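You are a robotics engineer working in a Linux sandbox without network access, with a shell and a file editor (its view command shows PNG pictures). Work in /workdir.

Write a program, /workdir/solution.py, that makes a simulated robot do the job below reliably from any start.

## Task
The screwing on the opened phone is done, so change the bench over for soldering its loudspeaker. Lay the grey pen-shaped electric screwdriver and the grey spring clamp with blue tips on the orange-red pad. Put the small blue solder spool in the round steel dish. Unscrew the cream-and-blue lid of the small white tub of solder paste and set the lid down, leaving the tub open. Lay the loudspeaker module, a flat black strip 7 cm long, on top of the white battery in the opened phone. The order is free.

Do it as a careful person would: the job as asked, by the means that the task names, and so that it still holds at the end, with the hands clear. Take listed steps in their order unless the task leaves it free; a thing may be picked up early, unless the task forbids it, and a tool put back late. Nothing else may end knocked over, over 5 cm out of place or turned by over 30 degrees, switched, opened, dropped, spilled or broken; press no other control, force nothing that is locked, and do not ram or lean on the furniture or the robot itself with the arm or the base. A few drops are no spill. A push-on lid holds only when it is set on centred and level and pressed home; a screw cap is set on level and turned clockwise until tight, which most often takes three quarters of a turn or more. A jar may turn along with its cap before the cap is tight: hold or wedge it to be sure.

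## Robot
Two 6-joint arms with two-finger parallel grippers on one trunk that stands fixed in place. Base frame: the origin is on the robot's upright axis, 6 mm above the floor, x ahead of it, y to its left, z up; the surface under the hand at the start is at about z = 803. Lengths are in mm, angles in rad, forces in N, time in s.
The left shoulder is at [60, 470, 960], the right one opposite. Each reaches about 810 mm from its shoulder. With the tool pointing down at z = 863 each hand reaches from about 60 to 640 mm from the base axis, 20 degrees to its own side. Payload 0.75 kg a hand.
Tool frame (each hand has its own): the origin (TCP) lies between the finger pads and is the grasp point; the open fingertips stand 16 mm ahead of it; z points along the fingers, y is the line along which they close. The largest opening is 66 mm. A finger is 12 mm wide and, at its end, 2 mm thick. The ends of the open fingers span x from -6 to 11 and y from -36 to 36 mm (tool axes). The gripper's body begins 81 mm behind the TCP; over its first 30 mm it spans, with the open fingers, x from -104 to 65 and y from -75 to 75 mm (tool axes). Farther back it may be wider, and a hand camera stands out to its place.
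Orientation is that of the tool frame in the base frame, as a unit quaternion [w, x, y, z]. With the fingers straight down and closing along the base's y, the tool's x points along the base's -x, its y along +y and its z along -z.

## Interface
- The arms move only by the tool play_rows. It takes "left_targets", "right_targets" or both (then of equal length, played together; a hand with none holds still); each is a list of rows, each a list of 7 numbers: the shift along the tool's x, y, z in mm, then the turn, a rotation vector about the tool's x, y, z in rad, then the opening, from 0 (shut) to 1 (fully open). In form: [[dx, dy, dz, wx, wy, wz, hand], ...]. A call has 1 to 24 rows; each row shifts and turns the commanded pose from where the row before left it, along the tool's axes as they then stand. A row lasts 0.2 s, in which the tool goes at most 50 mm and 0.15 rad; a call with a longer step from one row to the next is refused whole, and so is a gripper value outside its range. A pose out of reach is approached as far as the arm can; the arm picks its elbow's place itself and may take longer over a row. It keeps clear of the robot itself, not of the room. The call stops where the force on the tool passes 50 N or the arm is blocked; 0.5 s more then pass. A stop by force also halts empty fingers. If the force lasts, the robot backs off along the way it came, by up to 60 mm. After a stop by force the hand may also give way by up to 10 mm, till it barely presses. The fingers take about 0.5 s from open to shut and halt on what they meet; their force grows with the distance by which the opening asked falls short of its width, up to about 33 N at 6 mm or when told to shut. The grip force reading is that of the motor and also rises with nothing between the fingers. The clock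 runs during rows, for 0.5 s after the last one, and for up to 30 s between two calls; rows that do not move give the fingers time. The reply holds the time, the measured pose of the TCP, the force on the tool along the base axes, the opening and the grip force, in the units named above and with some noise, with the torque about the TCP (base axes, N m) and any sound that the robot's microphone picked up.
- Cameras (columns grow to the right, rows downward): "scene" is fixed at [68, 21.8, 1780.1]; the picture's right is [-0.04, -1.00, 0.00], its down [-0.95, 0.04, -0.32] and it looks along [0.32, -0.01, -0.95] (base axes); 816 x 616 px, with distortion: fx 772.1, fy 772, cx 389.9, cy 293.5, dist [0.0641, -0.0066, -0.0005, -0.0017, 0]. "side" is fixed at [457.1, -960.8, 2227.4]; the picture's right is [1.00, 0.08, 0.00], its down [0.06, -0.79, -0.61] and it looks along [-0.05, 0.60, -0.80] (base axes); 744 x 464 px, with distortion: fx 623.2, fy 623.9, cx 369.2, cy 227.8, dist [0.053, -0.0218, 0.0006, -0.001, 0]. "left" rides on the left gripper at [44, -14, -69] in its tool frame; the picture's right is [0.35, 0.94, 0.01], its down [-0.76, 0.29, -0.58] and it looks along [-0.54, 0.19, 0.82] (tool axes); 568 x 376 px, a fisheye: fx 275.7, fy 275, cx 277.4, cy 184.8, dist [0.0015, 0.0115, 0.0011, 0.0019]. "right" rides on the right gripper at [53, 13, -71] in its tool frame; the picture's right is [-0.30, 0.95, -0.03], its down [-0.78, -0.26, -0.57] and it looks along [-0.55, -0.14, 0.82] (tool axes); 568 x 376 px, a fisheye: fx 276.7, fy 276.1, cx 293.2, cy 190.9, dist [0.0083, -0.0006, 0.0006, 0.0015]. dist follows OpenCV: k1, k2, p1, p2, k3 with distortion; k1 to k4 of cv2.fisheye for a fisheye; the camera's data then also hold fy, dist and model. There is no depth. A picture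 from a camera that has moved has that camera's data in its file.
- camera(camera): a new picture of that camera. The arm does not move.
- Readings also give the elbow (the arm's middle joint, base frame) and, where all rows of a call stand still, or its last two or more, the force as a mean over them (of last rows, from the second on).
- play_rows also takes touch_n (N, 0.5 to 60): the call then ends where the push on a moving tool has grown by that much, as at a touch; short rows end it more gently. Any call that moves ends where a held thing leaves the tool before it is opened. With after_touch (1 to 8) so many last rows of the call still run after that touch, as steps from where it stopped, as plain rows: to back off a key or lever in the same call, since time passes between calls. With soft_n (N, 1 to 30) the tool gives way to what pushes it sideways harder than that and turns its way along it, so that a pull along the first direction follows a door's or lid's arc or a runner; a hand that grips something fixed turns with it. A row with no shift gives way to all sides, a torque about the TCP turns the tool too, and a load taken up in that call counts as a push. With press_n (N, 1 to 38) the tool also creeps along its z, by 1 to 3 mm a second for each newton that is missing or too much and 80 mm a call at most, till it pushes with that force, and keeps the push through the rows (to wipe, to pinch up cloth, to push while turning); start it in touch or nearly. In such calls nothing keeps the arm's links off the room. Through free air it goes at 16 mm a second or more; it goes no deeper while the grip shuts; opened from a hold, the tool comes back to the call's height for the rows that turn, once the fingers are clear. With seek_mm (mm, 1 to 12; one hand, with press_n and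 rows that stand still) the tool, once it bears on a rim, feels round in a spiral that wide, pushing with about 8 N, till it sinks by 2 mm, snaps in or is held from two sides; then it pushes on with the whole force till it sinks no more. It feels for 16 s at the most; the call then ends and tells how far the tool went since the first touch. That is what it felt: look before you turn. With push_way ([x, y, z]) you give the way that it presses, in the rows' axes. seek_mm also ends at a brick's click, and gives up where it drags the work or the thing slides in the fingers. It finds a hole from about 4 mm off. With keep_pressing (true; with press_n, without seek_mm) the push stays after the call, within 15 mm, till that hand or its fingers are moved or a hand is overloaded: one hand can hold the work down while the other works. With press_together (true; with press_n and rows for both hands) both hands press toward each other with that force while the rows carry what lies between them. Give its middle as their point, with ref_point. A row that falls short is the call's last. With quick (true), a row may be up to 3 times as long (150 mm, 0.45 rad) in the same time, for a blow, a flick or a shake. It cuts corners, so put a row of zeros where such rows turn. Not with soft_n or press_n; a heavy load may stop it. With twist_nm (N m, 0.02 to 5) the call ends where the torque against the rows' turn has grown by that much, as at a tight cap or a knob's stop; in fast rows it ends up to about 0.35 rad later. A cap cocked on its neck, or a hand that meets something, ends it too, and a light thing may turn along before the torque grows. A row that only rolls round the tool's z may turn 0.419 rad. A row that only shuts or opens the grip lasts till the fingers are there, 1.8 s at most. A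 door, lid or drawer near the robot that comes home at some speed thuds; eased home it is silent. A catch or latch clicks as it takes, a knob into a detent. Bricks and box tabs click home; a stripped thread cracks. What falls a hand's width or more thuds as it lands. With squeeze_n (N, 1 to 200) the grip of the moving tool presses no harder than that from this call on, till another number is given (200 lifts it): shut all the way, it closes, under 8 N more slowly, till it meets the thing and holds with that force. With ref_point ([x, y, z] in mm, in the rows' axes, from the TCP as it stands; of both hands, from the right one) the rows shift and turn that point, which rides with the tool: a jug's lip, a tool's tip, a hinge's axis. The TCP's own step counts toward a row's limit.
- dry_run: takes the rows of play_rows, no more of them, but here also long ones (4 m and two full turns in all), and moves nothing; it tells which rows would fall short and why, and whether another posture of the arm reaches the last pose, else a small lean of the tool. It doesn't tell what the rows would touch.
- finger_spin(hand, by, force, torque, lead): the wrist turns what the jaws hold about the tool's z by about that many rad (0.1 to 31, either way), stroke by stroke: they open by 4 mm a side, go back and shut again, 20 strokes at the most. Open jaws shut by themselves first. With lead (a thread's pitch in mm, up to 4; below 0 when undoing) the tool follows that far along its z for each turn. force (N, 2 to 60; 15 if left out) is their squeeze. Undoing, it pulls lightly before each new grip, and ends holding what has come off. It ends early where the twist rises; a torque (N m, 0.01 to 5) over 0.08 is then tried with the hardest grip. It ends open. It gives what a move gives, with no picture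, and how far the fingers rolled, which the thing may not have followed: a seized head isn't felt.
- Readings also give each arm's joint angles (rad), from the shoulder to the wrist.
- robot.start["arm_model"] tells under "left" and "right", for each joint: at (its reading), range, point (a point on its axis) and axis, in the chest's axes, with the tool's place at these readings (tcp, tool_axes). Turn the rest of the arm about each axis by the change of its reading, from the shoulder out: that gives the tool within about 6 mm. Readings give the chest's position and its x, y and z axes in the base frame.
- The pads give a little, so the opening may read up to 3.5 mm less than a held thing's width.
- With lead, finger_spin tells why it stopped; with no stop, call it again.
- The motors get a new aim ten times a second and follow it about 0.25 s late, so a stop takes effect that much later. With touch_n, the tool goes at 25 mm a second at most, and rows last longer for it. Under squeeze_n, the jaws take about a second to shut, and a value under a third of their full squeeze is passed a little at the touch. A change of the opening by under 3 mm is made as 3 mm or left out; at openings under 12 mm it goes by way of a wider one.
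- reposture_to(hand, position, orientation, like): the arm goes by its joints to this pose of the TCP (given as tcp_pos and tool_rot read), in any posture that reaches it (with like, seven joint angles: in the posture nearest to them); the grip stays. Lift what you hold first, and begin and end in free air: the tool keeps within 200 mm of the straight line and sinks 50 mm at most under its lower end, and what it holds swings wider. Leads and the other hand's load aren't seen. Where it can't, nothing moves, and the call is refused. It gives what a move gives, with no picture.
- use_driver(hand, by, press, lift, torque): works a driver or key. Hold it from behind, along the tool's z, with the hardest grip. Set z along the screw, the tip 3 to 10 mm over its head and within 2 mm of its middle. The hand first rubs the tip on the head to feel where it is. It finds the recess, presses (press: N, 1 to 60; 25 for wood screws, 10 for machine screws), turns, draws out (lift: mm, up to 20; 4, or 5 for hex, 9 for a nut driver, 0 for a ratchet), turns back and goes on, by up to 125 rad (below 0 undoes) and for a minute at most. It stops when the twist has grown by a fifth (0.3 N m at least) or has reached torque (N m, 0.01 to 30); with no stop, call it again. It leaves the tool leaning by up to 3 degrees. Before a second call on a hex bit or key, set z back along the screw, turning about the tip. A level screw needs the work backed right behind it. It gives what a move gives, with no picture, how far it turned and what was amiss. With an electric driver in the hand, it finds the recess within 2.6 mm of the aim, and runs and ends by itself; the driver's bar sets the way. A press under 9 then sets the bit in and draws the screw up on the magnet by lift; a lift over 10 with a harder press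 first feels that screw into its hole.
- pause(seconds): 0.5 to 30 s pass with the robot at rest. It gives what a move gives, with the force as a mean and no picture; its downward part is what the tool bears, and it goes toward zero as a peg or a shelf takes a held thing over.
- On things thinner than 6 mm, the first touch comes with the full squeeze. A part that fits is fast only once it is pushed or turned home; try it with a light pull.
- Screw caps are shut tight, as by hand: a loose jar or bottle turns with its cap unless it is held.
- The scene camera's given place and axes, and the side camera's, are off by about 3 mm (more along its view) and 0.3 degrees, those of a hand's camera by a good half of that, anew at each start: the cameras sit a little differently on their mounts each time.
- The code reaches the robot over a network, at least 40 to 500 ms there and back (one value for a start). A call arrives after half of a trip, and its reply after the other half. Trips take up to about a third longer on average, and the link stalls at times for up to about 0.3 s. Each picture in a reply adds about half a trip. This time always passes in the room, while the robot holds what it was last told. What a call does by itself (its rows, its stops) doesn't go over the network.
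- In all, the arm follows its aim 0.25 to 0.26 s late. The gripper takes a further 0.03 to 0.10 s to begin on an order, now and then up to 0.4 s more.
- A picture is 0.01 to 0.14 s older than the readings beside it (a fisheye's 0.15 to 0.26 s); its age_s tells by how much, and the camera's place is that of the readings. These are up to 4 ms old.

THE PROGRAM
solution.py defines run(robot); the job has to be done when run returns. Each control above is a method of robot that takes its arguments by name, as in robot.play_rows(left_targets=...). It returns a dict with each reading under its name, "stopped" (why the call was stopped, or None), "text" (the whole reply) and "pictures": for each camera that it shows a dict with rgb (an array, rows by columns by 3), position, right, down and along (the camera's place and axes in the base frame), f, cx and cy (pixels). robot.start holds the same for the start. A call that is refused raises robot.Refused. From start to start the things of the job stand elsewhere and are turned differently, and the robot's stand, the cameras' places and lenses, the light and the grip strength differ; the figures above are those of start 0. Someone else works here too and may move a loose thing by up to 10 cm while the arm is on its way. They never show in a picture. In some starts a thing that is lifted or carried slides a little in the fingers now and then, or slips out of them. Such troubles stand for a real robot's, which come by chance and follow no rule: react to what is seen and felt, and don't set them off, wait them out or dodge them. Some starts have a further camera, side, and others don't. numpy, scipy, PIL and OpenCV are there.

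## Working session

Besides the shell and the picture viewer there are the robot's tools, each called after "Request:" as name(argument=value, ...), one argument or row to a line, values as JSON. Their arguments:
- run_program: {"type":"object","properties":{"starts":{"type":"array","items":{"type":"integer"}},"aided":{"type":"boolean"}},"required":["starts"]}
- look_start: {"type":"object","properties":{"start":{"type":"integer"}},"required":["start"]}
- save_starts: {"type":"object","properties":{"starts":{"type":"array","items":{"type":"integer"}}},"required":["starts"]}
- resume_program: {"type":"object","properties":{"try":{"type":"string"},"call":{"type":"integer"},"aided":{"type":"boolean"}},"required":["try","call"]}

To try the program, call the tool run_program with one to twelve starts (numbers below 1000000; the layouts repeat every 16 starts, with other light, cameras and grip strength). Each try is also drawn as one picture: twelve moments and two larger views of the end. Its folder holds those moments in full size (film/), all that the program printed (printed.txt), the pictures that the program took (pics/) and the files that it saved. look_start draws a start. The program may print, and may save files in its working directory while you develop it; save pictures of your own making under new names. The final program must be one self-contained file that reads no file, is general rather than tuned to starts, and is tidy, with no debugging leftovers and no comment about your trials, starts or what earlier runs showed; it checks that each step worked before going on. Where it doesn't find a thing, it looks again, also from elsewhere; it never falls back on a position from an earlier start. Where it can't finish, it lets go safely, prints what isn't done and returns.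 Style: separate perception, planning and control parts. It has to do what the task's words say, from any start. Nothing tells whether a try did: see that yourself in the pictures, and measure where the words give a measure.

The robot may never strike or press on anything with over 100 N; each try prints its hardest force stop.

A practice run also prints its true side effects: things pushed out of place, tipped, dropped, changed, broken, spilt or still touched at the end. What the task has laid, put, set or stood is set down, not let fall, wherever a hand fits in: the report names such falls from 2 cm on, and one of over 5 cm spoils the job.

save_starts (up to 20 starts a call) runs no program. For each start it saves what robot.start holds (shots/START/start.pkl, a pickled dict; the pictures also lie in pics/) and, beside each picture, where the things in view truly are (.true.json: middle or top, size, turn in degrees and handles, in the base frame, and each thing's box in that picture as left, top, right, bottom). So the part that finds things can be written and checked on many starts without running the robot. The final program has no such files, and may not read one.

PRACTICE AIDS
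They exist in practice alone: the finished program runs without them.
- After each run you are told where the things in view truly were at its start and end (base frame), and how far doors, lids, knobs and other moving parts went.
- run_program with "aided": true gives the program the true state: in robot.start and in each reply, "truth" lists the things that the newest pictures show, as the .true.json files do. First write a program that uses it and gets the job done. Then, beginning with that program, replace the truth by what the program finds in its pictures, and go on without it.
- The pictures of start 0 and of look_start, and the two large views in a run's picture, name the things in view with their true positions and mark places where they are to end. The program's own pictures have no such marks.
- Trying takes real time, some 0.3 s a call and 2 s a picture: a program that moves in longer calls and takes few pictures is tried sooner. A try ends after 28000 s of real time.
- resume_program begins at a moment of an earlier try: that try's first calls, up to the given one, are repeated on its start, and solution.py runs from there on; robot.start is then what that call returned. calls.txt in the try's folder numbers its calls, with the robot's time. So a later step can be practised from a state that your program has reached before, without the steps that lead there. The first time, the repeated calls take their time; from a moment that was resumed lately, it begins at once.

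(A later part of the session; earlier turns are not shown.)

```bash
cd /workdir && cat src/e_space.py; sed -n 1,175p src/f_plans.py
```

```text
# =============================================================================
# Planning: room for the arms, and paths through it
# =============================================================================

MARGIN = 12.0  # kept from obstacles wherever there is room


def ball_grid(xs, ys, zs, radius):
    return [(x, y, z, radius) for x, y, z in itertools.product(xs, ys, zs)]


# The arm as balls (x, y, z, radius), in the frames that arm_frames gives.
FOREARM_BALLS = np.array(ball_grid((-20, -55, -90), (-20, 20), (0,), 34)
                         + ball_grid((-130, -170, -210, -250, -300), (0,), (0,), 36))
WRIST_BALLS = np.array(ball_grid((0, 25, 50), (0,), (0,), 28) + ball_grid((45,), (0,), (20,), 25))
GRIPPER_BALLS = np.array(ball_grid((-2, 24), np.linspace(-50, 50, 7), (-84,), 16)
                         + ball_grid((-20, 0), (0,), (-114,), 22)
                         + ball_grid((-42, -54, -66), (0,), (-128,), 11)
                         + ball_grid((-75,), (-11, 11), (-121,), 17)
                         + ball_grid((-97,), (-11, 11), (-111,), 17))
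# One finger, with y counted outward from its pad.
FINGER_BALLS = np.array(ball_grid((-1, 6), (1,), (13,), 3) + ball_grid((-2, 7), (3,), (0,), 6)
                        + ball_grid((-4, 9), (7,), (-22,), 10) + ball_grid((-8, 12), (14,), (-52,), 17)
                        + ball_grid((10,), (28,), (-76,), 14))
HAND_CAMERA_RADIUS = 17.0


@dataclass
class Block:
    """An obstacle: a box or an upright cylinder about a pose, grown by a radius."""
    pose: np.ndarray
    half: np.ndarray
    radius: float = 0.0
    is_round: bool = False

    @classmethod
    def between(cls, frame, low, high, radius=0.0, is_round=False):
        low, high = np.array(low, float), np.array(high, float)
        return cls(frame @ shift((low + high) / 2), (high - low) / 2, radius, is_round)

    def distance(self, points):
        local = np.abs((points - place_of(self.pose)) @ self.pose[:3, :3])
        if self.is_round:
            local[..., X], local[..., Y] = norm(local[..., :2]), 0
        beyond = local - self.half
        return norm(np.maximum(beyond, 0)) + np.minimum(beyond.max(-1), 0) - self.radius


TRUNK = Block.between(np.eye(4), (-190, -600, 783), (190, 600, 833))


@dataclass
class Body:
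    """The shape of one arm, with its fingers at some opening and whatever they hold."""
    hand: str
    camera: np.ndarray
    opening: float = FULL_OPENING
    load: np.ndarray = None

    def tool_balls(self):
        finger = FINGER_BALLS + [0, self.opening / 2, 0, 0]
        parts = [GRIPPER_BALLS, [[*self.camera, HAND_CAMERA_RADIUS]], finger, finger * [1, -1, 1, 1]]
        return np.vstack(parts + ([] if self.load is None else [self.load]))

    def balls(self, joints):
        """The balls' centres in the base frame, and their radii."""
        groups = (FOREARM_BALLS, WRIST_BALLS, self.tool_balls())
        centres = [group[:, :3] @ np.swapaxes(frame[..., :3, :3], -1, -2) + frame[..., None, :3, 3]
                   for group, frame in zip(groups, arm_frames(self.hand, joints))]
        return np.concatenate(centres, -2), np.vstack(groups)[:, 3]


@dataclass
class Space:
    """What one arm has to keep clear of: blocks, and the other arm's balls."""
    body: Body
    blocks: list
    other: tuple = None

    def gaps(self, joints):
        """The distance to each obstacle; far below zero outside the joints' ranges."""
        centres, radii = self.body.balls(joints)
        gaps = [(block.distance(centres) - radii).min(-1) for block in self.blocks]
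        if self.other is not None:
            others, other_radii = self.other
            squares = (centres**2).sum(-1)[..., None] + (others**2).sum(-1) - 2 * centres @ others.T
            gaps.append((np.sqrt(np.abs(squares)) - other_radii - radii[:, None]).min((-1, -2)))
        return np.where(within_range(joints)[..., None], np.stack(gaps, -1), -1000.0)

    def gaps_at(self, poses):
        return self.gaps(joints_for(self.body.hand, poses))

    def clearance_at(self, poses):
        return self.gaps_at(poses).min(-1)

    def is_free(self, start, end, margin):
        """Whether the straight way keeps the margin from each obstacle, or at least what its ends keep."""
        joints = straight_way(self.body.hand, start, end, 6.0, 0.06)
        if np.abs(np.diff(joints, axis=0)).max() > 0.3:
            return False
        gaps = self.gaps(joints)
        return bool(np.all(gaps >= np.minimum(gaps[[0, -1]].min(0), margin) - 1))


def straight_way(hand, start, end, stride, turn):
    """Joint angles along a straight line of the TCP. The tool turns the way its joints allow."""
    ends = joints_for(hand, np.array([start, end]))
    rough = tool_pose(hand, np.linspace(*ends, 13))
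    fastest_turn = 12 * norm(step_between(rough[:-1], rough[1:])[:, 3:]).max()
    count = 2 + int(max(norm(place_of(end) - place_of(start)) / stride, fastest_turn / turn))
    poses = tool_pose(hand, np.linspace(*ends, count))
    poses[:, :3, 3] = np.linspace(place_of(start), place_of(end), count)
    return joints_for(hand, poses)


def scattered_poses(space, start, goal, margin, spread):
    """Free poses round the way between two."""
    hand, random = space.body.hand, np.random.default_rng(0)
    ends = joints_for(hand, np.array([start, goal]))
    shares = np.clip(random.uniform(-0.3, 1.3, (900, 3)), 0, 1)
    poses = tool_pose(hand, ends[0] + shares[:, :1] * (ends[1] - ends[0])
                      + spread * random.normal(0, [0, 0, 0, 0.08, 0.08, 0.25], (900, 6)))
    poses[:, :3, 3] = (place_of(start) + shares[:, [1, 1, 2]] * (place_of(goal) - place_of(start))
                       + spread * random.normal([-20, 15 * SIDE[hand], 8], [35, 45, 14], (900, 3)))
    return poses[np.all(space.gaps_at(poses) >= np.minimum(space.gaps(ends).max(0), margin + 2), -1)][:90]


def find_route(space, start, goal):
    """Poses, the goal last, with free straight ways between them: a lazily checked road map."""
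    for margin, spread in ((MARGIN, 0.4), (MARGIN, 1.0), (0.6 * MARGIN, 0.4), (MARGIN, 2.0), (0.6 * MARGIN, 1.5)):
        if space.is_free(start, goal, margin):
            return [goal]
        nodes = np.concatenate([[start, goal], scattered_poses(space, start, goal, margin, spread)])
        joints, places = joints_for(space.body.hand, nodes), place_of(nodes) * [1, 1, 2]
        costs = norm(places[:, None] - places) + 40 * norm(joints[:, None] - joints) + 25
        checked = set()
        while len(checked) < 300:
            before = dijkstra(costs, indices=0, return_predecessors=True)[1]
            if before[1] < 0:
                break
            route = [1]
            while route[0] != 0:
                route.insert(0, before[route[0]])
            for a, b in zip(route, route[1:]):
                if (a, b) not in checked:
                    checked.add((a, b))
                    if not space.is_free(nodes[a], nodes[b], margin):
                        costs[a, b] = costs[b, a] = np.inf
                        break
            else:
                return list(nodes[route[1:]])
    raise NoWay(f"no free way for the {space.body.hand} arm")
# =============================================================================
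# Planning: where to look from, how to grip, where to put things down
# =============================================================================

LEAST_LIFT = 18.0
LOOSE_FIT = 6.0  # by so much less room is asked of things on the bench than of the fixtures
CLUTTER_HEIGHT = 36.0  # an empty hand travels above this
# Fingertip places in the pad's frame, with yaw and pitch in degrees, from which each hand surveys the bench.
SURVEY = {"left": ((-240, 250, 150, -25, 0), (-200, 300, 100, -85, 0), (-215, 215, 75, 60, 0),
                   (-215, 170, 60, -60, 25), (-205, 200, 60, -135, 0)),
          "right": ((-235, -110, 150, 20, 0), (-200, -170, 90, -55, 0), (-70, -100, 100, 140, 0),
                    (-215, 40, 70, 100, 30), (-130, -90, 80, 40, 10))}


@dataclass
class Grip:
    """How a kind of thing is held, in its model's measures."""
    spots: tuple  # along its x, the best first
    height: float  # of the fingertips over its foot
    width: float
    spare: float  # by so much wider the fingers come down
    lift: float  # it is carried with its foot so high over the bench
    force: float = 200.0
    yaws: range = (0, 180)
    pitches: tuple = (0, 12, -12, 22, -22, 32)
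    support: Kind = None  # on which it is set down
    skews: tuple = (0,)  # by which the closing fingers may turn it
    within: float = 2.5  # the fingertips come so near to their aim, unless they stand on something


ANY_YAW = range(0, 360, 10)
GRIPS = {DRIVER: Grip((28, 22, 34), 1.5, 18.6, 7, 36, within=7),
         CLAMP: Grip((3,), 1, 18, 14, 34, 22),
         CLAMP_ON_EDGE: Grip((0, -8), 3, 12, 14, 34, 22),
         SPEAKER: Grip((0, 8, -8, 16, -14, -18, -22, -27), -4.5, 17, 9, 26, 12, (-1, 179), (0, 2, -2, 4, -4),
                       PHONE, (0, 10, -10), 7),
         SPOOL: Grip((0,), 16, 33.4, 12, 32, 20, ANY_YAW, support=DISH),
         TUB: Grip((0,), 15.5, 38.4, 10, 20, 200, ANY_YAW, (0,)),
         OPEN_TUB: Grip((0,), 10, 35, 10, 20, 20, ANY_YAW, (0,)),
         LID: Grip((0,), 1.5, 38.4, 10, 36, 20, ANY_YAW, (0,))}
TOUCHES = {SPEAKER: Grip((-24, -29, -18), -2.5, 0, 0, 20, 12, ANY_YAW[::3], within=8)}  # by shut fingers, to drag it


@dataclass
class Transfer:
    """The poses by which one hand takes a thing and sets it down."""
    hand: str
    thing: Thing
    grip: Grip
    hover: np.ndarray
    grasp: np.ndarray
    lifted: np.ndarray
    over: np.ndarray
    release: np.ndarray
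    cost: float

    @property
    def width(self):
        return self.thing.scale * self.grip.width

    def as_gripped(self, pose):
        """The same transfer for a hand that has shut at a slightly different pose."""
        error = np.linalg.inv(self.grasp) @ pose
        return replace(self, grasp=pose, lifted=self.lifted @ error, over=self.over @ error, release=self.release @ error)

    def thing_at(self, pose):
        """The held thing when the hand is at a pose."""
        held = pose @ np.linalg.inv(self.grasp) @ self.thing.pose
        return replace(self.thing, place=place_of(held), yaw=yaw_of(held))


def obstacles(bench, without=(), floor=None):
    """The fixtures, the known things and, if its height over the bench is given, a floor."""
    microscope = bench.things[MICROSCOPE]
    blocks = [TRUNK] + [Block.between(microscope.pose, bench.scale * (LENS_AHEAD + low), bench.scale * (LENS_AHEAD + high),
                                      bench.scale * radius) for low, high, radius in MICROSCOPE_PARTS]
    left_out = [kind.usual for kind in (PAD, MICROSCOPE, *without) if kind]
    blocks += [Block.between(thing.pose, thing.scale * thing.kind.low - 50 * UP, thing.scale * thing.kind.high,
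                             -LOOSE_FIT, thing.kind.is_round)
               for kind, thing in bench.things.items() if kind not in left_out]
    if floor is not None:
        blocks.append(Block.between(np.eye(4), (0, -1000, 0), (1000, 1000, bench.height + floor)))
    return blocks


def tightness(*gaps):
    """A cost that grows as the room to each obstacle runs out, and is infinite where there is too little."""
    least = np.min(gaps, 0)
    return np.where(least < 0, np.inf, 0.25 * np.maximum(18 - least, 0)**2 + 3 * np.maximum(7 - least, 0)**2).sum(-1)


def load_balls(thing, grasp):
    """A held thing as balls in tool axes."""
    kind = thing.kind
    points = np.vstack([kind.edges[::8] * [1, 1, 0] + height * UP for height in (2, kind.high[Z] - 2)])
    return np.c_[apply(np.linalg.inv(grasp), thing.at(points)), np.full(len(points), 2.0)]


def nearest_free(space, pose, reach=60.0, spread=(1, 1, 1), room=MARGIN + 3):
    """The pose nearest to this one, turned alike, at which the arm has room; or None."""
    shifts = np.random.default_rng(0).normal(0, spread, (400, 3)) * np.linspace(0, reach / 1.5, 400)[:, None]
    poses = shift(shifts[np.argsort(norm(shifts))]) @ pose
    free = space.clearance_at(poses) >= room
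    return poses[free.argmax()] if free.any() else None


def survey_poses(bench, hand):
    pad = bench.things[PAD]
    return [pad.pose @ hand_pose([x * pad.scale, y * pad.scale, z], *np.radians(angles)) for x, y, z, *angles in SURVEY[hand]]


def viewing_poses(bench, place, height=110.0):
    """Poses from which a hand's camera has a place in the middle of its picture."""
    return [shift([*place[:2], bench.height]) @ spin(Z, yaw) @ hand_pose([-0.45 * height, 0, height], 0)
            for yaw in np.radians([0, 70, -70, 140, -140])]


def rest_pose(hand):
    return hand_pose([300, 480 * SIDE[hand], 1000], 0)


def grasp_poses(thing, grip):
    """The ways to grip a thing, and a cost for each."""
    poses, costs = [], []
    for spot, yaw, skew, pitch in itertools.product(grip.spots, *map(np.radians, (grip.yaws, grip.skews, grip.pitches))):
        height = thing.scale * grip.height + 0.8 * FINGER_HALF_WIDTH * abs(np.sin(pitch))
        poses.append(thing.pose @ hand_pose([thing.scale * spot, 0, height], yaw + skew, pitch))
        costs.append(0.25 * abs(spot - grip.spots[0])**1.5 + 70 * pitch**2 + 80 * abs(skew))
    return np.array(poses), np.array(costs)


def backed_off(poses, rise):
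    """Poses drawn back along their fingers until they are higher by so much."""
    return poses @ shift(np.multiply.outer(rise / poses[..., Z, Z], UP))


def posture_cost(hand, poses):
    """A cost that keeps the elbow bent and the wrist near the middle of its roll."""
    joints = joints_for(hand, poses)
    return 0.8 * joints[..., 5]**2 + 25 * np.maximum(0.9 - joints[..., 2], 0)


def plan_release(bench, body, thing, grip, grasp, goals, goal_costs, other=None):
    """The cheapest of some goals for a gripped thing: the hand's poses over it and at it, and the cost."""
    space = Space(replace(body, opening=thing.scale * grip.width + grip.spare, load=None),
                  obstacles(bench, [thing.kind, grip.support]), other)
    releases = goals @ np.linalg.inv(thing.pose) @ grasp
    costs = goal_costs + posture_cost(body.hand, releases)
    chosen = np.argsort(costs + 1e6 * ~within_range(joints_for(body.hand, releases)))[:400]
    releases = releases[chosen]
    overs = shift(np.maximum(bench.height + thing.scale * grip.lift - goals[chosen, Z, 3], 15)[:, None] * UP) @ releases
    costs = costs[chosen] + tightness(*map(space.gaps_at, (releases, overs, backed_off(releases, 30))))
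    return overs[costs.argmin()], releases[costs.argmin()], costs.min()


def plan_transfer(bench, bodies, thing, grips, goals, goal_costs, near=None):
    """The cheapest way to bring a thing to one of some poses. A grasp that is turned like near is preferred."""
    grip, plans = grips[thing.kind], []
    grasps, grasp_costs = grasp_poses(thing, grip)
    if near is not None:
        grasp_costs += 25 * np.minimum(norm(step_between(near, grasps)[:, 3:]), 1)
    high = backed_off(grasps, max(bench.height + thing.scale * grip.lift - thing.place[Z], LEAST_LIFT))
    low = backed_off(grasps, thing.scale * LEAST_LIFT)
    for body in bodies:
        space = Space(replace(body, opening=thing.scale * grip.width + grip.spare, load=None),
                      obstacles(bench, [thing.kind]))
        looking = replace(space, body=replace(space.body, opening=FULL_OPENING))
        at_grasp = space.gaps_at(grasps)
        high_costs, low_costs = tightness(at_grasp, space.gaps_at(high)), tightness(at_grasp, space.gaps_at(low)) + 10
        costs = grasp_costs + posture_cost(body.hand, grasps) + np.minimum(high_costs, low_costs)
        for index in np.argsort(costs)[:25]:
            if costs[index] >= min([np.inf] + [plan.cost for plan in plans]):
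                break
            grasp, lifted = grasps[index], (high if high_costs[index] < low_costs[index] else low)[index]
            over, release, cost = plan_release(bench, body, thing, grip, grasp, goals, goal_costs)
```

```bash
cd /workdir && sed -n 176,400p src/f_plans.py; cat src/g_control.py
```

```text
            hover = nearest_free(looking, backed_off(grasp, hover_rise(bench, grasp)), 70, (1, 1, 0))
            if hover is not None and np.isfinite(cost):
                plans.append(Transfer(body.hand, thing, grip, hover, grasp, lifted, over, release, costs[index] + cost))
    if not plans:
        raise NoRoom(f"no hand has room to move the {thing.kind.name}")
    return min(plans, key=lambda plan: plan.cost)


def hover_rise(bench, pose):
    return bench.height + CLUTTER_HEIGHT + MARGIN - tips_of(pose)[Z]


def way_out(space, pose, rise):
    """Poses that raise a hand by so much: back along its fingers while there is room, then aside."""
    steps = backed_off(pose, np.linspace(0, rise, 13))
    gaps = space.clearance_at(steps)
    tight = np.flatnonzero(gaps < min(gaps[0] - 1, MARGIN))
    if not len(tight):
        return [steps[-1]]
    corner, clear = steps[max(tight[0] - 1, 3)], nearest_free(space, steps[-1], 90, (1, 1, 0))
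    if clear is None:
        raise NoWay(f"no room to raise the {space.body.hand} hand")
    return [corner, *find_route(space, corner, clear)]


def bare_goals(thing, room, area, level, wanted, yaws):
    """Poses in which a thing lies on bare ground, with a cost for having less room round it than wanted."""
    places = level_grid(*area, level, 6.0).reshape(-1, 3)
    goals = turned_about(places[room(places) > 8], np.radians(yaws))
    outline = np.vstack([thing.kind.edges[::5], OVERHANGS.get(thing.kind, np.zeros((0, 3)))]) * thing.scale
    gaps = np.min([room(place_of(goals @ shift(point)).reshape(-1, len(yaws), 3)).ravel() for point in outline], 0)
    if not np.any(gaps > 0):
        raise Trouble(f"there is no bare place for the {thing.kind.name}")
    return goals[gaps > 0], 30 * np.maximum(1 - gaps[gaps > 0] / wanted, 0)**2


OVERHANGS = {DRIVER: np.array([(-80.0, 0, 0), (-88, 0, 0), (-96, 0, 0)])}  # its bit


def pad_goals(bench, thing):
    pad = bench.things[PAD]
    area, level = around(pad.place, 170), bench.ground(thing.kind, pad.place)
    goals, costs = bare_goals(thing, bench.room("orange", level, area, thing), area, level, 16, ANY_YAW)
    return goals, costs + 0.06 * norm(place_of(goals) - pad.place)


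def dish_goals(bench, thing):
    goals = turned_about(bench.things[DISH].at([[0, 0, 2]]), np.radians(ANY_YAW))
    return goals, 2 * (1 - np.cos(yaw_of(goals) - thing.yaw))


def battery_goals(bench, thing):
    phone, slants = bench.things[PHONE], np.radians(np.arange(-40, 41, 5))
    return turned_about(phone.at([[0, 0, 10]]), phone.yaw + np.r_[slants, slants + np.pi]), 40 * np.tile(slants**2, 2)


def drag_goals(former, bench, thing):
    """Poses nearer the bench's front; with the tail about where it was, if the thing has slid from elsewhere."""
    tail = [TOUCHES[thing.kind].spots[0], 0, 0]
    back = (former.at(tail) - thing.at(tail)) * [1, 1, 0] if former else np.zeros(3)
    lengths = np.array([6, 0, 14] if 12 < norm(back) < 60 else [24, 16, 32])
    offsets = back * (12 < norm(back) < 60) - lengths[:, None] * bench.things[PAD].pose[:3, X]
    return shift(offsets) @ thing.pose, 10.0 * np.arange(3)


def tub_goals(bench, tub):
    """Places near where a tub stood, better those that leave room to take the loudspeaker."""
    places = tub.place + [(x, y, 0) for x, y in itertools.product((0, -8, 8, -16), (0, 8, 16, 24))]
    room = bench.room("wood", bench.height, around(tub.place, 70), tub)(places)
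    speaker = bench.things.get(SPEAKER)
    crowding = np.maximum(55 - norm(places - speaker.place), 0) if speaker else 0
    costs = 0.2 * norm(places - tub.place) + crowding + 5 * np.maximum(tub.scale * tub.kind.radius - room, 0)
    return turned_about(places, [tub.yaw]), costs


def lid_goals(bench, lid, keep_off=()):
    """Bare places on the bench, near the lid but away from some places and to their left."""
    area = around(lid.place, 170)
    room = bench.room("wood", bench.height, area, lid)
    goals, costs = bare_goals(lid, room, area, bench.height, 18, ANY_YAW[::3])
    for place in keep_off:
        offsets = (place_of(goals) - place)[:, :2]
        costs += 8 * np.maximum(58 - norm(offsets), 0) + 20 * (offsets[:, Y] < 0)
    return goals, costs + 0.1 * norm(place_of(goals) - lid.place)


def is_unmoved(before, now):
    turn = 0 if now.kind.is_round else now.kind.radius * np.sin((now.yaw - before.yaw) / 2)
    return max(norm((now.place - before.place)[:2]), abs(turn)) < 7


def is_on_pad(bench, thing):
    return all(bench.things[PAD].covers(point, 1) for point in thing.at(thing.kind.edges[::5]))


def is_in_dish(bench, thing):
    return norm(bench.things[DISH].own(thing.place)[:2]) < 20


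def is_on_battery(bench, thing):
    return bool(np.all(np.abs(bench.things[PHONE].own(thing.at(thing.kind.edges))[:, :2]) < (44, 37)))


HOLDING_YAW = -np.pi / 2  # at which the left hand's fingers stand between those of the right


@dataclass
class Handover:
    """How the tub is held aslant in the air: its body by the right hand, its lid by the left."""
    frame: np.ndarray  # at the tub's foot, z along its axis, x the way the right fingers point
    scale: float
    stroke: tuple = None  # the yaws in that frame between which the left hand has room to turn

    def lid_pose(self, yaw=HOLDING_YAW, rise=0.0):
        return self.frame @ spin(Z, yaw) @ hand_pose(np.multiply.outer(self.scale * GRIPS[TUB].height + rise, UP), 0)

    def body_pose(self, back=0.0):
        return self.frame @ hand_pose([5 - back, 0, 0.5], 0, np.pi / 2)

    def moved(self, before, after):
        """The same, once a hand that holds the tub has gone from one pose to another."""
        return replace(self, frame=after @ np.linalg.inv(before) @ self.frame)


def plan_handover(bench, bodies, tub):
    """A pose of the tub at which both arms have room, and the left hand most room to turn."""
    blocks = obstacles(bench, [TUB], floor=2)
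    left, right = (Space(replace(body, opening=52, load=None), blocks) for body in bodies)
    pad, yaws = bench.things[PAD], HOLDING_YAW + np.radians(np.arange(-150, 151, 15))
    options = np.array(list(itertools.product((-205, -190, -175), range(130, 300, 15), np.radians(range(50, 140, 10)),
                                              np.radians((26, 32, 38)))))
    places = pad.at(options[:, :3] * [1, 1, 0]) + 33 * UP
    frames = shift(places) @ spin(Z, pad.yaw + options[:, 2]) @ spin(Y, options[:, 3])
    trial = Handover(frames, tub.scale)
    costs = (tightness(*(right.gaps_at(trial.body_pose(back)) for back in (-6, 20, 45)))
             + posture_cost("right", trial.body_pose()) + 0.06 * norm(places - tub.place) + 12 * options[:, 3]
             + 40 * np.maximum(0.6 - joints_for("right", trial.body_pose())[:, 4], 0))
    plans = []
    for index in np.argsort(costs)[:min(90, np.isfinite(costs).sum())]:
        trial = Handover(frames[index], tub.scale)
        centres, radii = right.body.balls(joints_for("right", trial.body_pose()))
        apart = norm(centres - places[index]) > 65
        left.other = centres[apart], radii[apart]
        gaps = np.minimum(*(left.gaps_at(trial.lid_pose(yaws, rise)) for rise in (0, 18)))
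        for steps in range(3, 11):
            for first in range(10 - steps, 11):
                cost = costs[index] + tightness(*gaps[first:first + steps + 1]) + 90 / steps
                plans.append((float(cost), replace(trial, stroke=(yaws[first], yaws[first + steps]))))
    cost, plan = min(plans, key=lambda each: each[0], default=(np.inf, None))
    if not np.isfinite(cost):
        raise Trouble("the hands have no room to open the tub")
    return plan


def plan_lid(bench, bodies, tub_plan, handover):
    """Where and how the left hand sets the lid down while the right holds the tub."""
    lid = replace(tub_plan.thing, kind=LID)
    grasp = grasp_poses(lid, GRIPS[LID])[0][0]
    goals = lid_goals(bench, lid, [tub_plan.thing_at(tub_plan.release).place, place_of(handover.frame)])
    holder = bodies[1].balls(joints_for("right", handover.body_pose()))
    over, release, cost = plan_release(bench, bodies[0], lid, GRIPS[LID], grasp, *goals, holder)
    plan = Transfer("left", lid, GRIPS[LID], over, grasp, over, over, release, cost)
    return replace(plan, thing=plan.thing_at(release), grasp=release)
# =============================================================================
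# Control: one soft arm and its gripper
# =============================================================================

ROWS_PER_CALL = 24
SETTLING_ROWS = 3
PAD_GIVE = 2.0  # by so much a held thing reads narrower than it is
CLOSING_STEP = 3.2  # for each row, as the fingers near a thing
FIRST_LEAD = np.array([0, -14, -4, 0, 4, 0]) / 1000  # of the command over the joints, before an arm has moved


def lead_for(hand, joints, sense):
    """By how much the command has to be ahead of joints that move in a sense, for the arm's weight and friction."""
    reach, elbow = overhangs(hand, joints)
    upper, fore = (reach + 0.4 * elbow) / 500, (reach - elbow) / 300
    weight = [0, 6.8 - 22.2 * upper, 0.5 - 2.2 * fore, 0, -1.4, 0]
    return (weight + sense * [1.6, 11 + 8.8 * upper, 3.1 + 4.6 * fore, 0, 3.3, 1.9]) / 1000


class Link:
    """The robot, and its latest readings."""

    def __init__(self, robot):
        self.robot, self.readings, self.arms = robot, robot.start, []

    def play(self, **arguments):
        """Play rows. Raises Trouble if they are cut short, which leaves both arms commanded to where they are."""
        try:
            self.readings = self.robot.play_rows(**arguments)
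        except self.robot.Refused as refusal:
            raise Trouble(f"a move was refused: {refusal}") from refusal
        if self.readings["stopped"] or "out of reach" in self.readings["text"]:
            for arm in self.arms:
                arm.note_stop()
            raise Trouble(self.readings["stopped"] or "a pose was out of reach")

    def pause(self, seconds):
        self.readings = self.robot.pause(seconds=seconds)

    def picture(self, camera):
        return self.robot.camera(camera=camera)["pictures"][camera]


class Arm:
    """Moves a hand to true poses, making up for its joints' offsets, droop and friction."""

    def __init__(self, link, hand, calibration):
        self.link, self.hand, self.calibration = link, hand, calibration
        self.aim = self.read_joints()  # where the command should have brought the joints
        self.command = tool_pose(hand, self.aim + FIRST_LEAD)
        self.sense = np.zeros(6)  # in which each joint last moved
        self.trim = np.zeros(3)  # a shift of the aim that makes up for the latest misses
        self.order = min(self.width / FULL_OPENING, 1)
        self.load = None  # what it holds, as balls
        lens = link.readings["pictures"][hand]["position"]
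        self.camera = apply(np.linalg.inv(self.pose), lens) - 9 * UP
        link.arms.append(self)

    def read(self, name):
        return np.asarray(self.link.readings[f"{self.hand}_{name}"], float)

    def read_joints(self):
        pose = tool_pose(self.hand, np.delete(self.read("joint angles"), 2))
        pose[:3, 3] = self.read("tcp_pos")
        return joints_for(self.hand, pose)

    @property
    def joints(self):
        return self.calibration.true_joints(self.hand, self.read_joints())

    @property
    def pose(self):
        return tool_pose(self.hand, self.joints)

    @property
    def width(self):
        return float(self.read("gripper_width"))

    @property
    def body(self):
        return Body(self.hand, self.camera, self.width, self.load)

    @property
    def balls(self):
        return self.body.balls(self.joints)

    def view_of(self, picture):
        return View.of(self.hand, picture, self.read_joints(), self.width)

    def note_stop(self):
        self.aim, self.sense = self.read_joints(), np.zeros(6)
        self.command = tool_pose(self.hand, self.aim)

    def play(self, rows, **options):
        """Play rows and let the arm settle."""
        rows = [[*map(float, row)] for row in [*rows, *[[0] * 6 + [self.order]] * SETTLING_ROWS]]
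        for end in range(len(rows), 0, -ROWS_PER_CALL)[::-1]:
            self.link.play(**{f"{self.hand}_targets": rows[max(end - ROWS_PER_CALL, 0):end]}, **options)

    def follow(self, way):
        """Run through true joint angles, leading each joint by as much as it will trail."""
        poses = [self.command]
        for aim in self.calibration.read_joints(self.hand, way):
            moving = np.abs(aim - self.aim) > 0.0015
            self.sense = np.where(moving, np.sign(aim - self.aim), self.sense)
            self.aim = np.where(moving, aim, self.aim)
            poses.append(tool_pose(self.hand, self.aim + lead_for(self.hand, self.aim, self.sense)))
        self.command = poses[-1]
        self.play([[*step, self.order] for step in step_between(np.array(poses[:-1]), np.array(poses[1:]))])

    def go(self, route, stride):
        """Go along straight lines through poses, pressing softly on what is in the way."""
        poses = [tool_pose(self.hand, self.calibration.true_joints(self.hand, self.aim)), *shift(self.trim) @ route]
        self.follow(np.vstack([straight_way(self.hand, a, b, stride, 0.085)[1:] for a, b in zip(poses, poses[1:])]))

    def move(self, route, stride, within):
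        """Go through poses in free air, and close in on the last."""
        self.trim *= 0.6
        for count in range(5):
            self.go(route[-1:] if count else route, stride)
            miss = tips_of(route[-1]) - tips_of(self.pose)
            if count and norm(miss) > within + 7:
                self.trim = np.zeros(3)
                self.go([self.pose], stride)
                raise Trouble(f"something holds the {self.hand} hand back")
            self.trim = np.clip(self.trim + 0.8 * miss, -5, 5)
            if norm(miss) < within:
                break

    def ease(self):
        """Stay in place, and press down only lightly on what the hand stands on."""
        self.aim, self.sense = self.read_joints(), np.array([0, 0.5, 0.5, 0, 0, 0])
        self.follow(self.joints[None])

    def open_to(self, width, **options):
        self.order = min(width / FULL_OPENING, 1)
        self.play([], **options)

    def holds(self, width):
        """Whether the fingers are shut on something about so wide."""
        return self.order == 0 and 0.35 * width < self.width < width + 7

    def grip(self, width, force, name):
        """Shut on a thing, slowly at first, so that a finger that rests on something beside it can slide down."""
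        orders = np.arange(width, self.width, CLOSING_STEP)[::-1] / FULL_OPENING
        self.order = width / FULL_OPENING
        with suppress(Trouble):  # a thing that is only just touched may count as lost
            self.play([[0] * 6 + [order] for order in orders])
        with suppress(Trouble):
            self.open_to(0, squeeze_n=force)
        if not self.holds(width):
            raise Trouble(f"the {self.hand} hand missed the {name}")

    def let_go(self, spare):
        self.load = None
        self.open_to(self.width + PAD_GIVE + spare)
```

```bash
cd /workdir && cat src/h_station.py src/i_job.py
```

```text
# =============================================================================
# Control: both arms at the bench, looking, taking and setting down
# =============================================================================

OTHER = {"left": "right", "right": "left"}
FARTHEST_STRAY = 130.0  # of a thing that has slipped or been moved
LOOSE_THINGS = (PHONE, DISH, SPOOL, TUB, DRIVER, CLAMP, SPEAKER)


class Station:
    """The two arms and what they know of the bench."""

    def __init__(self, robot):
        self.link, calibration = Link(robot), Calibration()
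        self.arms = {hand: Arm(self.link, hand, calibration) for hand in HANDS}
        first_views = [arm.view_of(robot.start["pictures"][hand]) for hand, arm in self.arms.items()]
        for hand, arm in self.arms.items():
            arm.go([rest_pose(hand)], 35)
        self.carried = {}  # by hand, the transfer that it is in the middle of
        self.placed = set()  # the kinds that were last set down by hand
        self.within_grasp = {}  # by kind, the thing as it lay when a hand last had room to grip it
        self.bench = Bench(calibration, self.scene_view(), first_views)

    # Getting about

    def space(self, hand, floor=CLUTTER_HEIGHT, without=()):
        return Space(self.arms[hand].body, obstacles(self.bench, without, floor), self.arms[OTHER[hand]].balls)

    def travel(self, hand, goal, floor=CLUTTER_HEIGHT, without=(), within=8.0):
        arm = self.arms[hand]
        stride = 25 if floor == CLUTTER_HEIGHT else 8
        arm.move(find_route(self.space(hand, floor, without), arm.pose, goal), stride, within)

    def withdraw(self, hand):
        """Draw an empty hand up from among the things, and open it wide."""
        arm = self.arms[hand]
        rise = hover_rise(self.bench, arm.pose)
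        if rise > MARGIN:
            arm.move(way_out(self.space(hand, None, self.bench.things), arm.pose, rise), 10, 5)
        if arm.width < FULL_OPENING - 1:
            arm.open_to(FULL_OPENING)

    def rest(self, hand):
        if norm(place_of(self.arms[hand].pose) - place_of(rest_pose(hand))) > 40:
            self.withdraw(hand)
            self.travel(hand, rest_pose(hand), within=30)

    # Looking

    def scene_view(self):
        view = View.of("scene", self.link.picture("scene"))
        for arm in self.arms.values():
            view.hide_balls(*arm.balls)
        return view

    def look_from_above(self):
        for hand in HANDS:
            if self.arms[hand].load is None:
                self.rest(hand)
        return self.bench.add(self.scene_view())

    def view_from(self, hand):
        arm = self.arms[hand]
        self.link.pause(0.5)
        view = arm.view_of(self.link.picture(hand))
        if arm.load is not None:
            view.hide(apply(np.linalg.inv(self.bench.calibration.mounts[hand]), arm.load[:, :3]))
        return view

    def look(self, hand):
        return self.bench.add(self.view_from(hand))

    def views_from(self, hand, poses):
        """Views from near each of those poses that the hand can get to."""
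        self.withdraw(hand)
        for pose in poses:
            pose = nearest_free(self.space(hand), pose, room=2 * MARGIN)
            if pose is not None:
                try:
                    self.travel(hand, pose, within=10)
                except NoWay:
                    continue
                yield self.look(hand)

    def survey(self):
        """Look at the bench from all sides, which also calibrates the arms, and note where things are."""
        for hand in HANDS:
            self.rest(OTHER[hand])
            if len(list(self.views_from(hand, survey_poses(self.bench, hand)))) < 2:
                raise Trouble(f"the {hand} hand has no room to look at the bench")
        self.look_from_above()
        for kind in LOOSE_THINGS:
            self.bench.locate(kind, self.bench.views, least=0.4)

    def search(self, kind):
        """Look for a thing that is not where it was expected: from above, then with each free hand."""
        bench, last = self.bench, self.bench.last_places.get(kind)
        area = BENCH_AREA if last is None else around(last, FARTHEST_STRAY)
        bench.things.pop(kind, None)
        views = [self.look_from_above()]
        guess = bench.locate(kind, views, area, 0.35)
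        if guess and guess.score > SURE:
            return guess
        places = [place for place in (guess and guess.place, last) if place is not None]
        for hand in sorted(HANDS, key=lambda each: sum(norm(shoulder_of(each) - place) for place in places)):
            if self.arms[hand].load is None:
                near = (itertools.islice(self.views_from(hand, viewing_poses(bench, place)), 2) for place in places)
                for view in itertools.chain(*near, self.views_from(hand, survey_poses(bench, hand)[:3])):
                    views.append(view)
                    if bench.locate(kind, [view], area, SURE):
                        return bench.things[kind]
                self.rest(hand)
        bench.things.pop(kind, None)
        if not bench.locate(kind, views, least=0.4):
            raise Trouble(f"the {kind.name} was not found")
        return bench.things[kind]

    def recognise(self, kind, view):
        """A thing as a new view shows it, where it was or within reach of there; or None."""
        place = self.bench.things[kind].place
        return (self.bench.locate(kind, [view], around(place, 14), 0.4)
                or self.bench.locate(kind, [view], around(place, FARTHEST_STRAY)))

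    def confirm(self, kind, hand):
        """See where a thing has come to lie that a hand has just left."""
        return self.recognise(kind, self.look(hand)) or self.search(kind)

    # Taking and setting down

    def approach(self, kind, goals_for, hands=HANDS, grips=GRIPS):
        """Bring a hand over a thing, and plan its transfer by what the hand sees from there."""
        bench = self.bench
        for _ in range(4):
            thing = bench.things.get(kind) or self.search(kind)
            bodies = [self.arms[hand].body for hand in hands]
            plan = plan_transfer(bench, bodies, thing, grips, *goals_for(bench, thing))
            self.rest(OTHER[plan.hand])
            self.withdraw(plan.hand)
            self.travel(plan.hand, plan.hover)
            seen = self.recognise(kind, self.look(plan.hand))
            if not seen:
                self.search(kind)
            elif is_unmoved(thing, seen):
                return plan_transfer(bench, [self.arms[plan.hand].body], seen, grips, *goals_for(bench, seen), plan.grasp)
        raise Trouble(f"the {kind.name} is not where it seemed to be")

    def take(self, plan):
        """Grip a thing and lift it. Gives the plan as it fits the grip that was got."""
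        arm, thing, grip = self.arms[plan.hand], plan.thing, plan.grip
        arm.open_to(plan.width + grip.spare)
        self.travel(plan.hand, plan.lifted, None, [thing.kind], 2)
        self.placed.discard(thing.kind.usual)
        self.within_grasp[thing.kind] = thing
        arm.move([plan.grasp], 6, grip.within)
        if grip.height < 0:
            arm.ease()
        arm.grip(plan.width, grip.force, thing.kind.name)
        plan = self.note_hold(plan.as_gripped(arm.pose))
        arm.move([plan.lifted], 6, 4)
        self.check_hold(plan)
        return plan

    def note_hold(self, plan):
        self.carried[plan.hand] = plan
        self.arms[plan.hand].load = load_balls(plan.thing, plan.grasp)
        return plan

    def check_hold(self, plan):
        if not self.arms[plan.hand].holds(plan.width):
            raise Trouble(f"the {plan.thing.kind.name} slipped out of the fingers")

    def carry(self, plan, goal):
        """Bring what a hand holds to a pose, no higher than is needed."""
        floor = plan.thing.scale * plan.grip.lift - MARGIN - 3
        self.travel(plan.hand, goal, floor, [plan.thing.kind], 2.5)
        self.check_hold(plan)

    def set_down(self, plan):
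        """Lower a thing from over its goal, let go and draw back."""
        arm = self.arms[plan.hand]
        arm.go([shift(-2 * UP) @ plan.release], 5)
        self.check_hold(plan)
        self.let_go(plan.hand)
        self.placed.add(plan.thing.kind.usual)
        self.withdraw(plan.hand)

    def let_go(self, hand):
        plan = self.carried.pop(hand)
        self.bench.note(plan.thing_at(self.arms[hand].pose))
        self.arms[hand].let_go(plan.grip.spare)

    def check_support(self, plan):
        """Make sure from over the goal that what the thing is to rest on is still there."""
        expected = self.bench.things[plan.grip.support]
        view = self.look(plan.hand)
        seen = self.recognise(expected.kind, view)
        if not (is_unmoved(expected, seen) if seen else seen_share(view, expected) < 0.7):
            self.free(plan.hand)
            self.search(expected.kind)
            raise Trouble(f"the {expected.kind.name} is not where it was")

    def drag_out(self, kind):
        """Press shut fingers on a flat thing, and slide it to where there is more room to grip it."""
        plan = self.approach(kind, partial(drag_goals, self.within_grasp.get(kind)), grips=TOUCHES)
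        arm = self.arms[plan.hand]
        arm.open_to(0, squeeze_n=plan.grip.force)
        self.travel(plan.hand, plan.lifted, None, [kind], 2)
        arm.move([plan.grasp], 6, plan.grip.within)
        arm.go([plan.release], 3)
        self.bench.note(plan.thing_at(plan.release))
        self.withdraw(plan.hand)
        self.confirm(kind, plan.hand)

    def transfer(self, kind, goals_for):
        """Bring a thing to one of its goals, and see where it has come to lie."""
        support = GRIPS[kind].support
        if support and support not in self.bench.things:
            self.search(support)
        try:
            plan = self.approach(kind, goals_for)
        except NoRoom:
            if kind not in TOUCHES:
                raise
            self.drag_out(kind)
            plan = self.approach(kind, goals_for)
        plan = self.take(plan)
        self.carry(plan, plan.over)
        if support:
            self.check_support(plan)
        self.set_down(plan)
        self.confirm(kind, plan.hand)

    def free(self, hand):
        """Put back what a hand still holds, or else lower it where it is, and draw the hand up."""
        arm, plan = self.arms[hand], self.carried.get(hand)
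        if plan and arm.holds(plan.width):
            with suppress(Trouble):
                self.carry(plan, plan.lifted)
                self.set_down(replace(plan, release=plan.grasp))
        if plan and arm.holds(plan.width):
            place = plan.thing_at(arm.pose).place
            with suppress(Trouble):
                arm.go([shift((self.bench.ground(plan.thing.kind, place) - place[Z]) * UP) @ arm.pose], 4)
        if hand in self.carried:
            self.let_go(hand)
        elif arm.order == 0:
            arm.let_go(8)
        self.withdraw(hand)

    def review(self):
        """With both hands clear, see whether things still lie where they were left."""
        view = self.look_from_above()
        for kind, thing in list(self.bench.things.items()):
            if kind not in (PAD, MICROSCOPE) and seen_share(view, thing) > 0.9:
                if self.bench.locate(kind, [view], around(thing.place, 14), 0.25):
                    self.bench.note(thing)
                else:
                    with suppress(Trouble):
                        self.search(kind)
# =============================================================================
# The job
# =============================================================================

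THREAD_LEAD = 0.4  # mm for each rad
LID_CLEAR = 14.0  # so far along the tub's axis a lid or the fingers are clear of its rim
PULL = 8.0  # so far the hand tries to lift the lid after a stroke
MOST_TURNS = 4
ROUNDS, ATTEMPTS = 2, 3


class TubOpener:
    """Opens the tub in the air, because on the bench there is no room for a second hand to hold it."""

    def __init__(self, station):
        self.station, (self.left, self.right) = station, station.arms.values()
        station.look_from_above()
        self.plan = station.approach(TUB, tub_goals, ["left"])
        bodies = [self.left.body, self.right.body]
        self.handover = plan_handover(station.bench, bodies, self.plan.thing)
        self.lid_plan = plan_lid(station.bench, bodies, self.plan, self.handover)
        self.body_width = self.plan.thing.scale * GRIPS[OPEN_TUB].width
        self.holder_pose = self.standby = None  # the right hand's, as it shut and before it came down

    @property
    def held(self):
        """The handover as it stands now that the right hand has the tub."""
        return self.handover.moved(self.holder_pose, self.right.pose)

    def run(self):
        station = self.station
        self.plan = station.take(self.plan)
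        station.carry(self.plan, self.handover.lid_pose())
        self.handover = self.handover.moved(self.handover.lid_pose(), self.left.pose)
        try:
            self.hand_over()
            self.unscrew()
            self.set_lid_down()
        finally:
            self.hand_back()
        station.carry(self.plan, self.plan.over)
        station.set_down(self.plan)
        station.confirm(OPEN_TUB, "left")

    def hand_over(self):
        """Take the tub's body in the right hand."""
        station = self.station
        self.standby = nearest_free(station.space("right"), self.handover.body_pose(70), 90)
        if self.standby is None:
            raise NoWay("the right hand has no way to the tub")
        self.right.open_to(self.body_width + 17)
        station.travel("right", self.standby)
        station.travel("right", self.handover.body_pose(35), 2, [TUB], 2)
        station.check_hold(self.plan)
        self.handover = self.handover.moved(self.handover.lid_pose(), self.left.pose)
        view = station.view_from("right")
        station.bench.calibration.enter(view)
        seen = shift(tub_offset(view, self.handover.frame, self.handover.scale))
        self.right.move([seen @ self.handover.body_pose(back) for back in (22, 0)], 5, 1.5)
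        self.right.grip(self.body_width, 200, "tub")
        self.handover = self.handover.moved(self.handover.lid_pose(), self.left.pose)
        self.holder_pose = self.right.pose

    def unscrew(self):
        """Turn the lid stroke by stroke, and try it with a light pull after each, until it comes off."""
        first, last = self.handover.stroke
        yaws, yaw = np.linspace(first, last, int((last - first) / 0.1) + 2), HOLDING_YAW
        for turned in np.arange(0, MOST_TURNS * 2 * np.pi, last - first):
            rises = THREAD_LEAD * (min(turned, np.pi) + yaws - first)
            self.left.let_go(8)
            self.left.move([self.held.lid_pose(each, rises[0] + PULL) for each in (yaw, first)], 3, 2)
            self.left.move([self.held.lid_pose(first, rises[0])], 3, 2)
            self.left.grip(self.plan.width, 200, "lid")
            turning = self.held.moved(self.held.lid_pose(first, rises[0]), shift(self.left.trim) @ self.left.pose)
            self.left.follow(joints_for("left", turning.lid_pose(yaws, rises)[1:]))
            seated, yaw = self.lid_height(), last
            self.left.go([turning.lid_pose(last, rises[-1] + PULL)], 2)
            if not (self.right.holds(self.body_width) and self.left.holds(self.plan.width)):
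                raise Trouble("the tub slipped while its lid was turned")
            if self.lid_height() > seated + 0.4 * PULL:
                return
        raise Trouble("the lid does not come off")

    def lid_height(self):
        return (np.linalg.inv(self.held.frame) @ self.left.pose)[Z, 3]

    def set_lid_down(self):
        station, tub = self.station, self.plan.thing
        deeper = shift(tub.scale * (GRIPS[TUB].height - GRIPS[OPEN_TUB].height) * UP)
        self.plan = replace(self.plan.as_gripped(self.plan.grasp @ deeper), thing=replace(tub, kind=OPEN_TUB))
        del station.bench.things[TUB]
        station.note_hold(self.lid_plan)
        self.left.move([self.held.lid_pose(self.handover.stroke[1], LID_CLEAR)], 3, 3)
        station.carry(self.lid_plan, self.lid_plan.over)
        station.set_down(self.lid_plan)
        if not station.recognise(LID, station.look("left")):
            del station.bench.things[LID]

    def hand_back(self):
        """Take the tub in the left hand again, open or not, and draw the right hand away."""
        station, kind = self.station, self.plan.thing.kind
        if kind is OPEN_TUB:
            station.free("left")
        if self.holder_pose is not None and self.right.holds(self.body_width) and not self.left.holds(self.plan.width):
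            self.left.open_to(self.plan.width + 12)
            if kind is TUB:
                self.left.go([self.left.pose @ shift(-PULL * UP)], 3)
            station.travel("left", self.held.lid_pose(rise=LID_CLEAR), 2, [TUB], 2)
            self.left.move([self.held.lid_pose(rise=self.handover.scale * (GRIPS[kind].height - GRIPS[TUB].height))], 4, 2)
            self.left.grip(self.plan.width, GRIPS[kind].force, kind.name)
        station.note_hold(self.plan)
        if self.standby is not None:
            self.right.open_to(self.body_width + 17)
            if norm(place_of(self.right.pose) - place_of(self.handover.body_pose())) < 25:
                self.right.move([self.right.pose @ shift(-35 * UP)], 6, 4)
            station.travel("right", self.standby, 2, [TUB])
            station.travel("right", rest_pose("right"), within=30)


def open_tub(station):
    """Unscrew the lid if it is still on; else stand tub and lid down properly if one of them has slipped."""
    if not {LID, OPEN_TUB} & {*station.bench.things, *station.placed}:
        TubOpener(station).run()
    for kind, goals_for in ((OPEN_TUB, tub_goals), (LID, lid_goals)):
        if kind not in station.placed:
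            station.transfer(kind, goals_for)
        elif kind not in station.bench.things:
            station.search(kind)


def is_tub_open(station):
    return {LID, OPEN_TUB} <= station.placed & {*station.bench.things}


@dataclass
class Step:
    words: str
    do: callable
    is_done: callable


def laying(words, kind, goals_for, is_there):
    def is_done(station):
        things = station.bench.things
        return (kind in station.placed and kind in things and (GRIPS[kind].support or PAD) in things
                and is_there(station.bench, things[kind]))
    return Step(words, lambda station: station.transfer(kind, goals_for), is_done)


STEPS = (laying("put the solder spool in the dish", SPOOL, dish_goals, is_in_dish),
         laying("lay the screwdriver on the pad", DRIVER, pad_goals, is_on_pad),
         laying("lay the clamp on the pad", CLAMP, pad_goals, is_on_pad),
         Step("open the tub and set its lid down", open_tub, is_tub_open),
         laying("lay the loudspeaker on the battery", SPEAKER, battery_goals, is_on_battery))


def work_through(station, step):
    for _ in range(ATTEMPTS):
        if step.is_done(station):
            return
        try:
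            step.do(station)
        except Trouble as trouble:
            print(f"Trying to {step.words}: {trouble}.")
            for hand in HANDS:
                station.free(hand)


def run(robot):
    station = None
    try:
        station = Station(robot)
        station.survey()
        for _ in range(ROUNDS):
            for step in STEPS:
                work_through(station, step)
            station.review()
            if all(step.is_done(station) for step in STEPS):
                break
    except Trouble as trouble:
        print(f"Cannot go on: {trouble}.")
        for hand in HANDS if station else ():
            with suppress(Trouble):
                station.free(hand)
    undone = [step.words for step in STEPS if not (station and step.is_done(station))]
    print(f"Not done: {'; '.join(undone)}." if undone else "The bench is changed over.")
```

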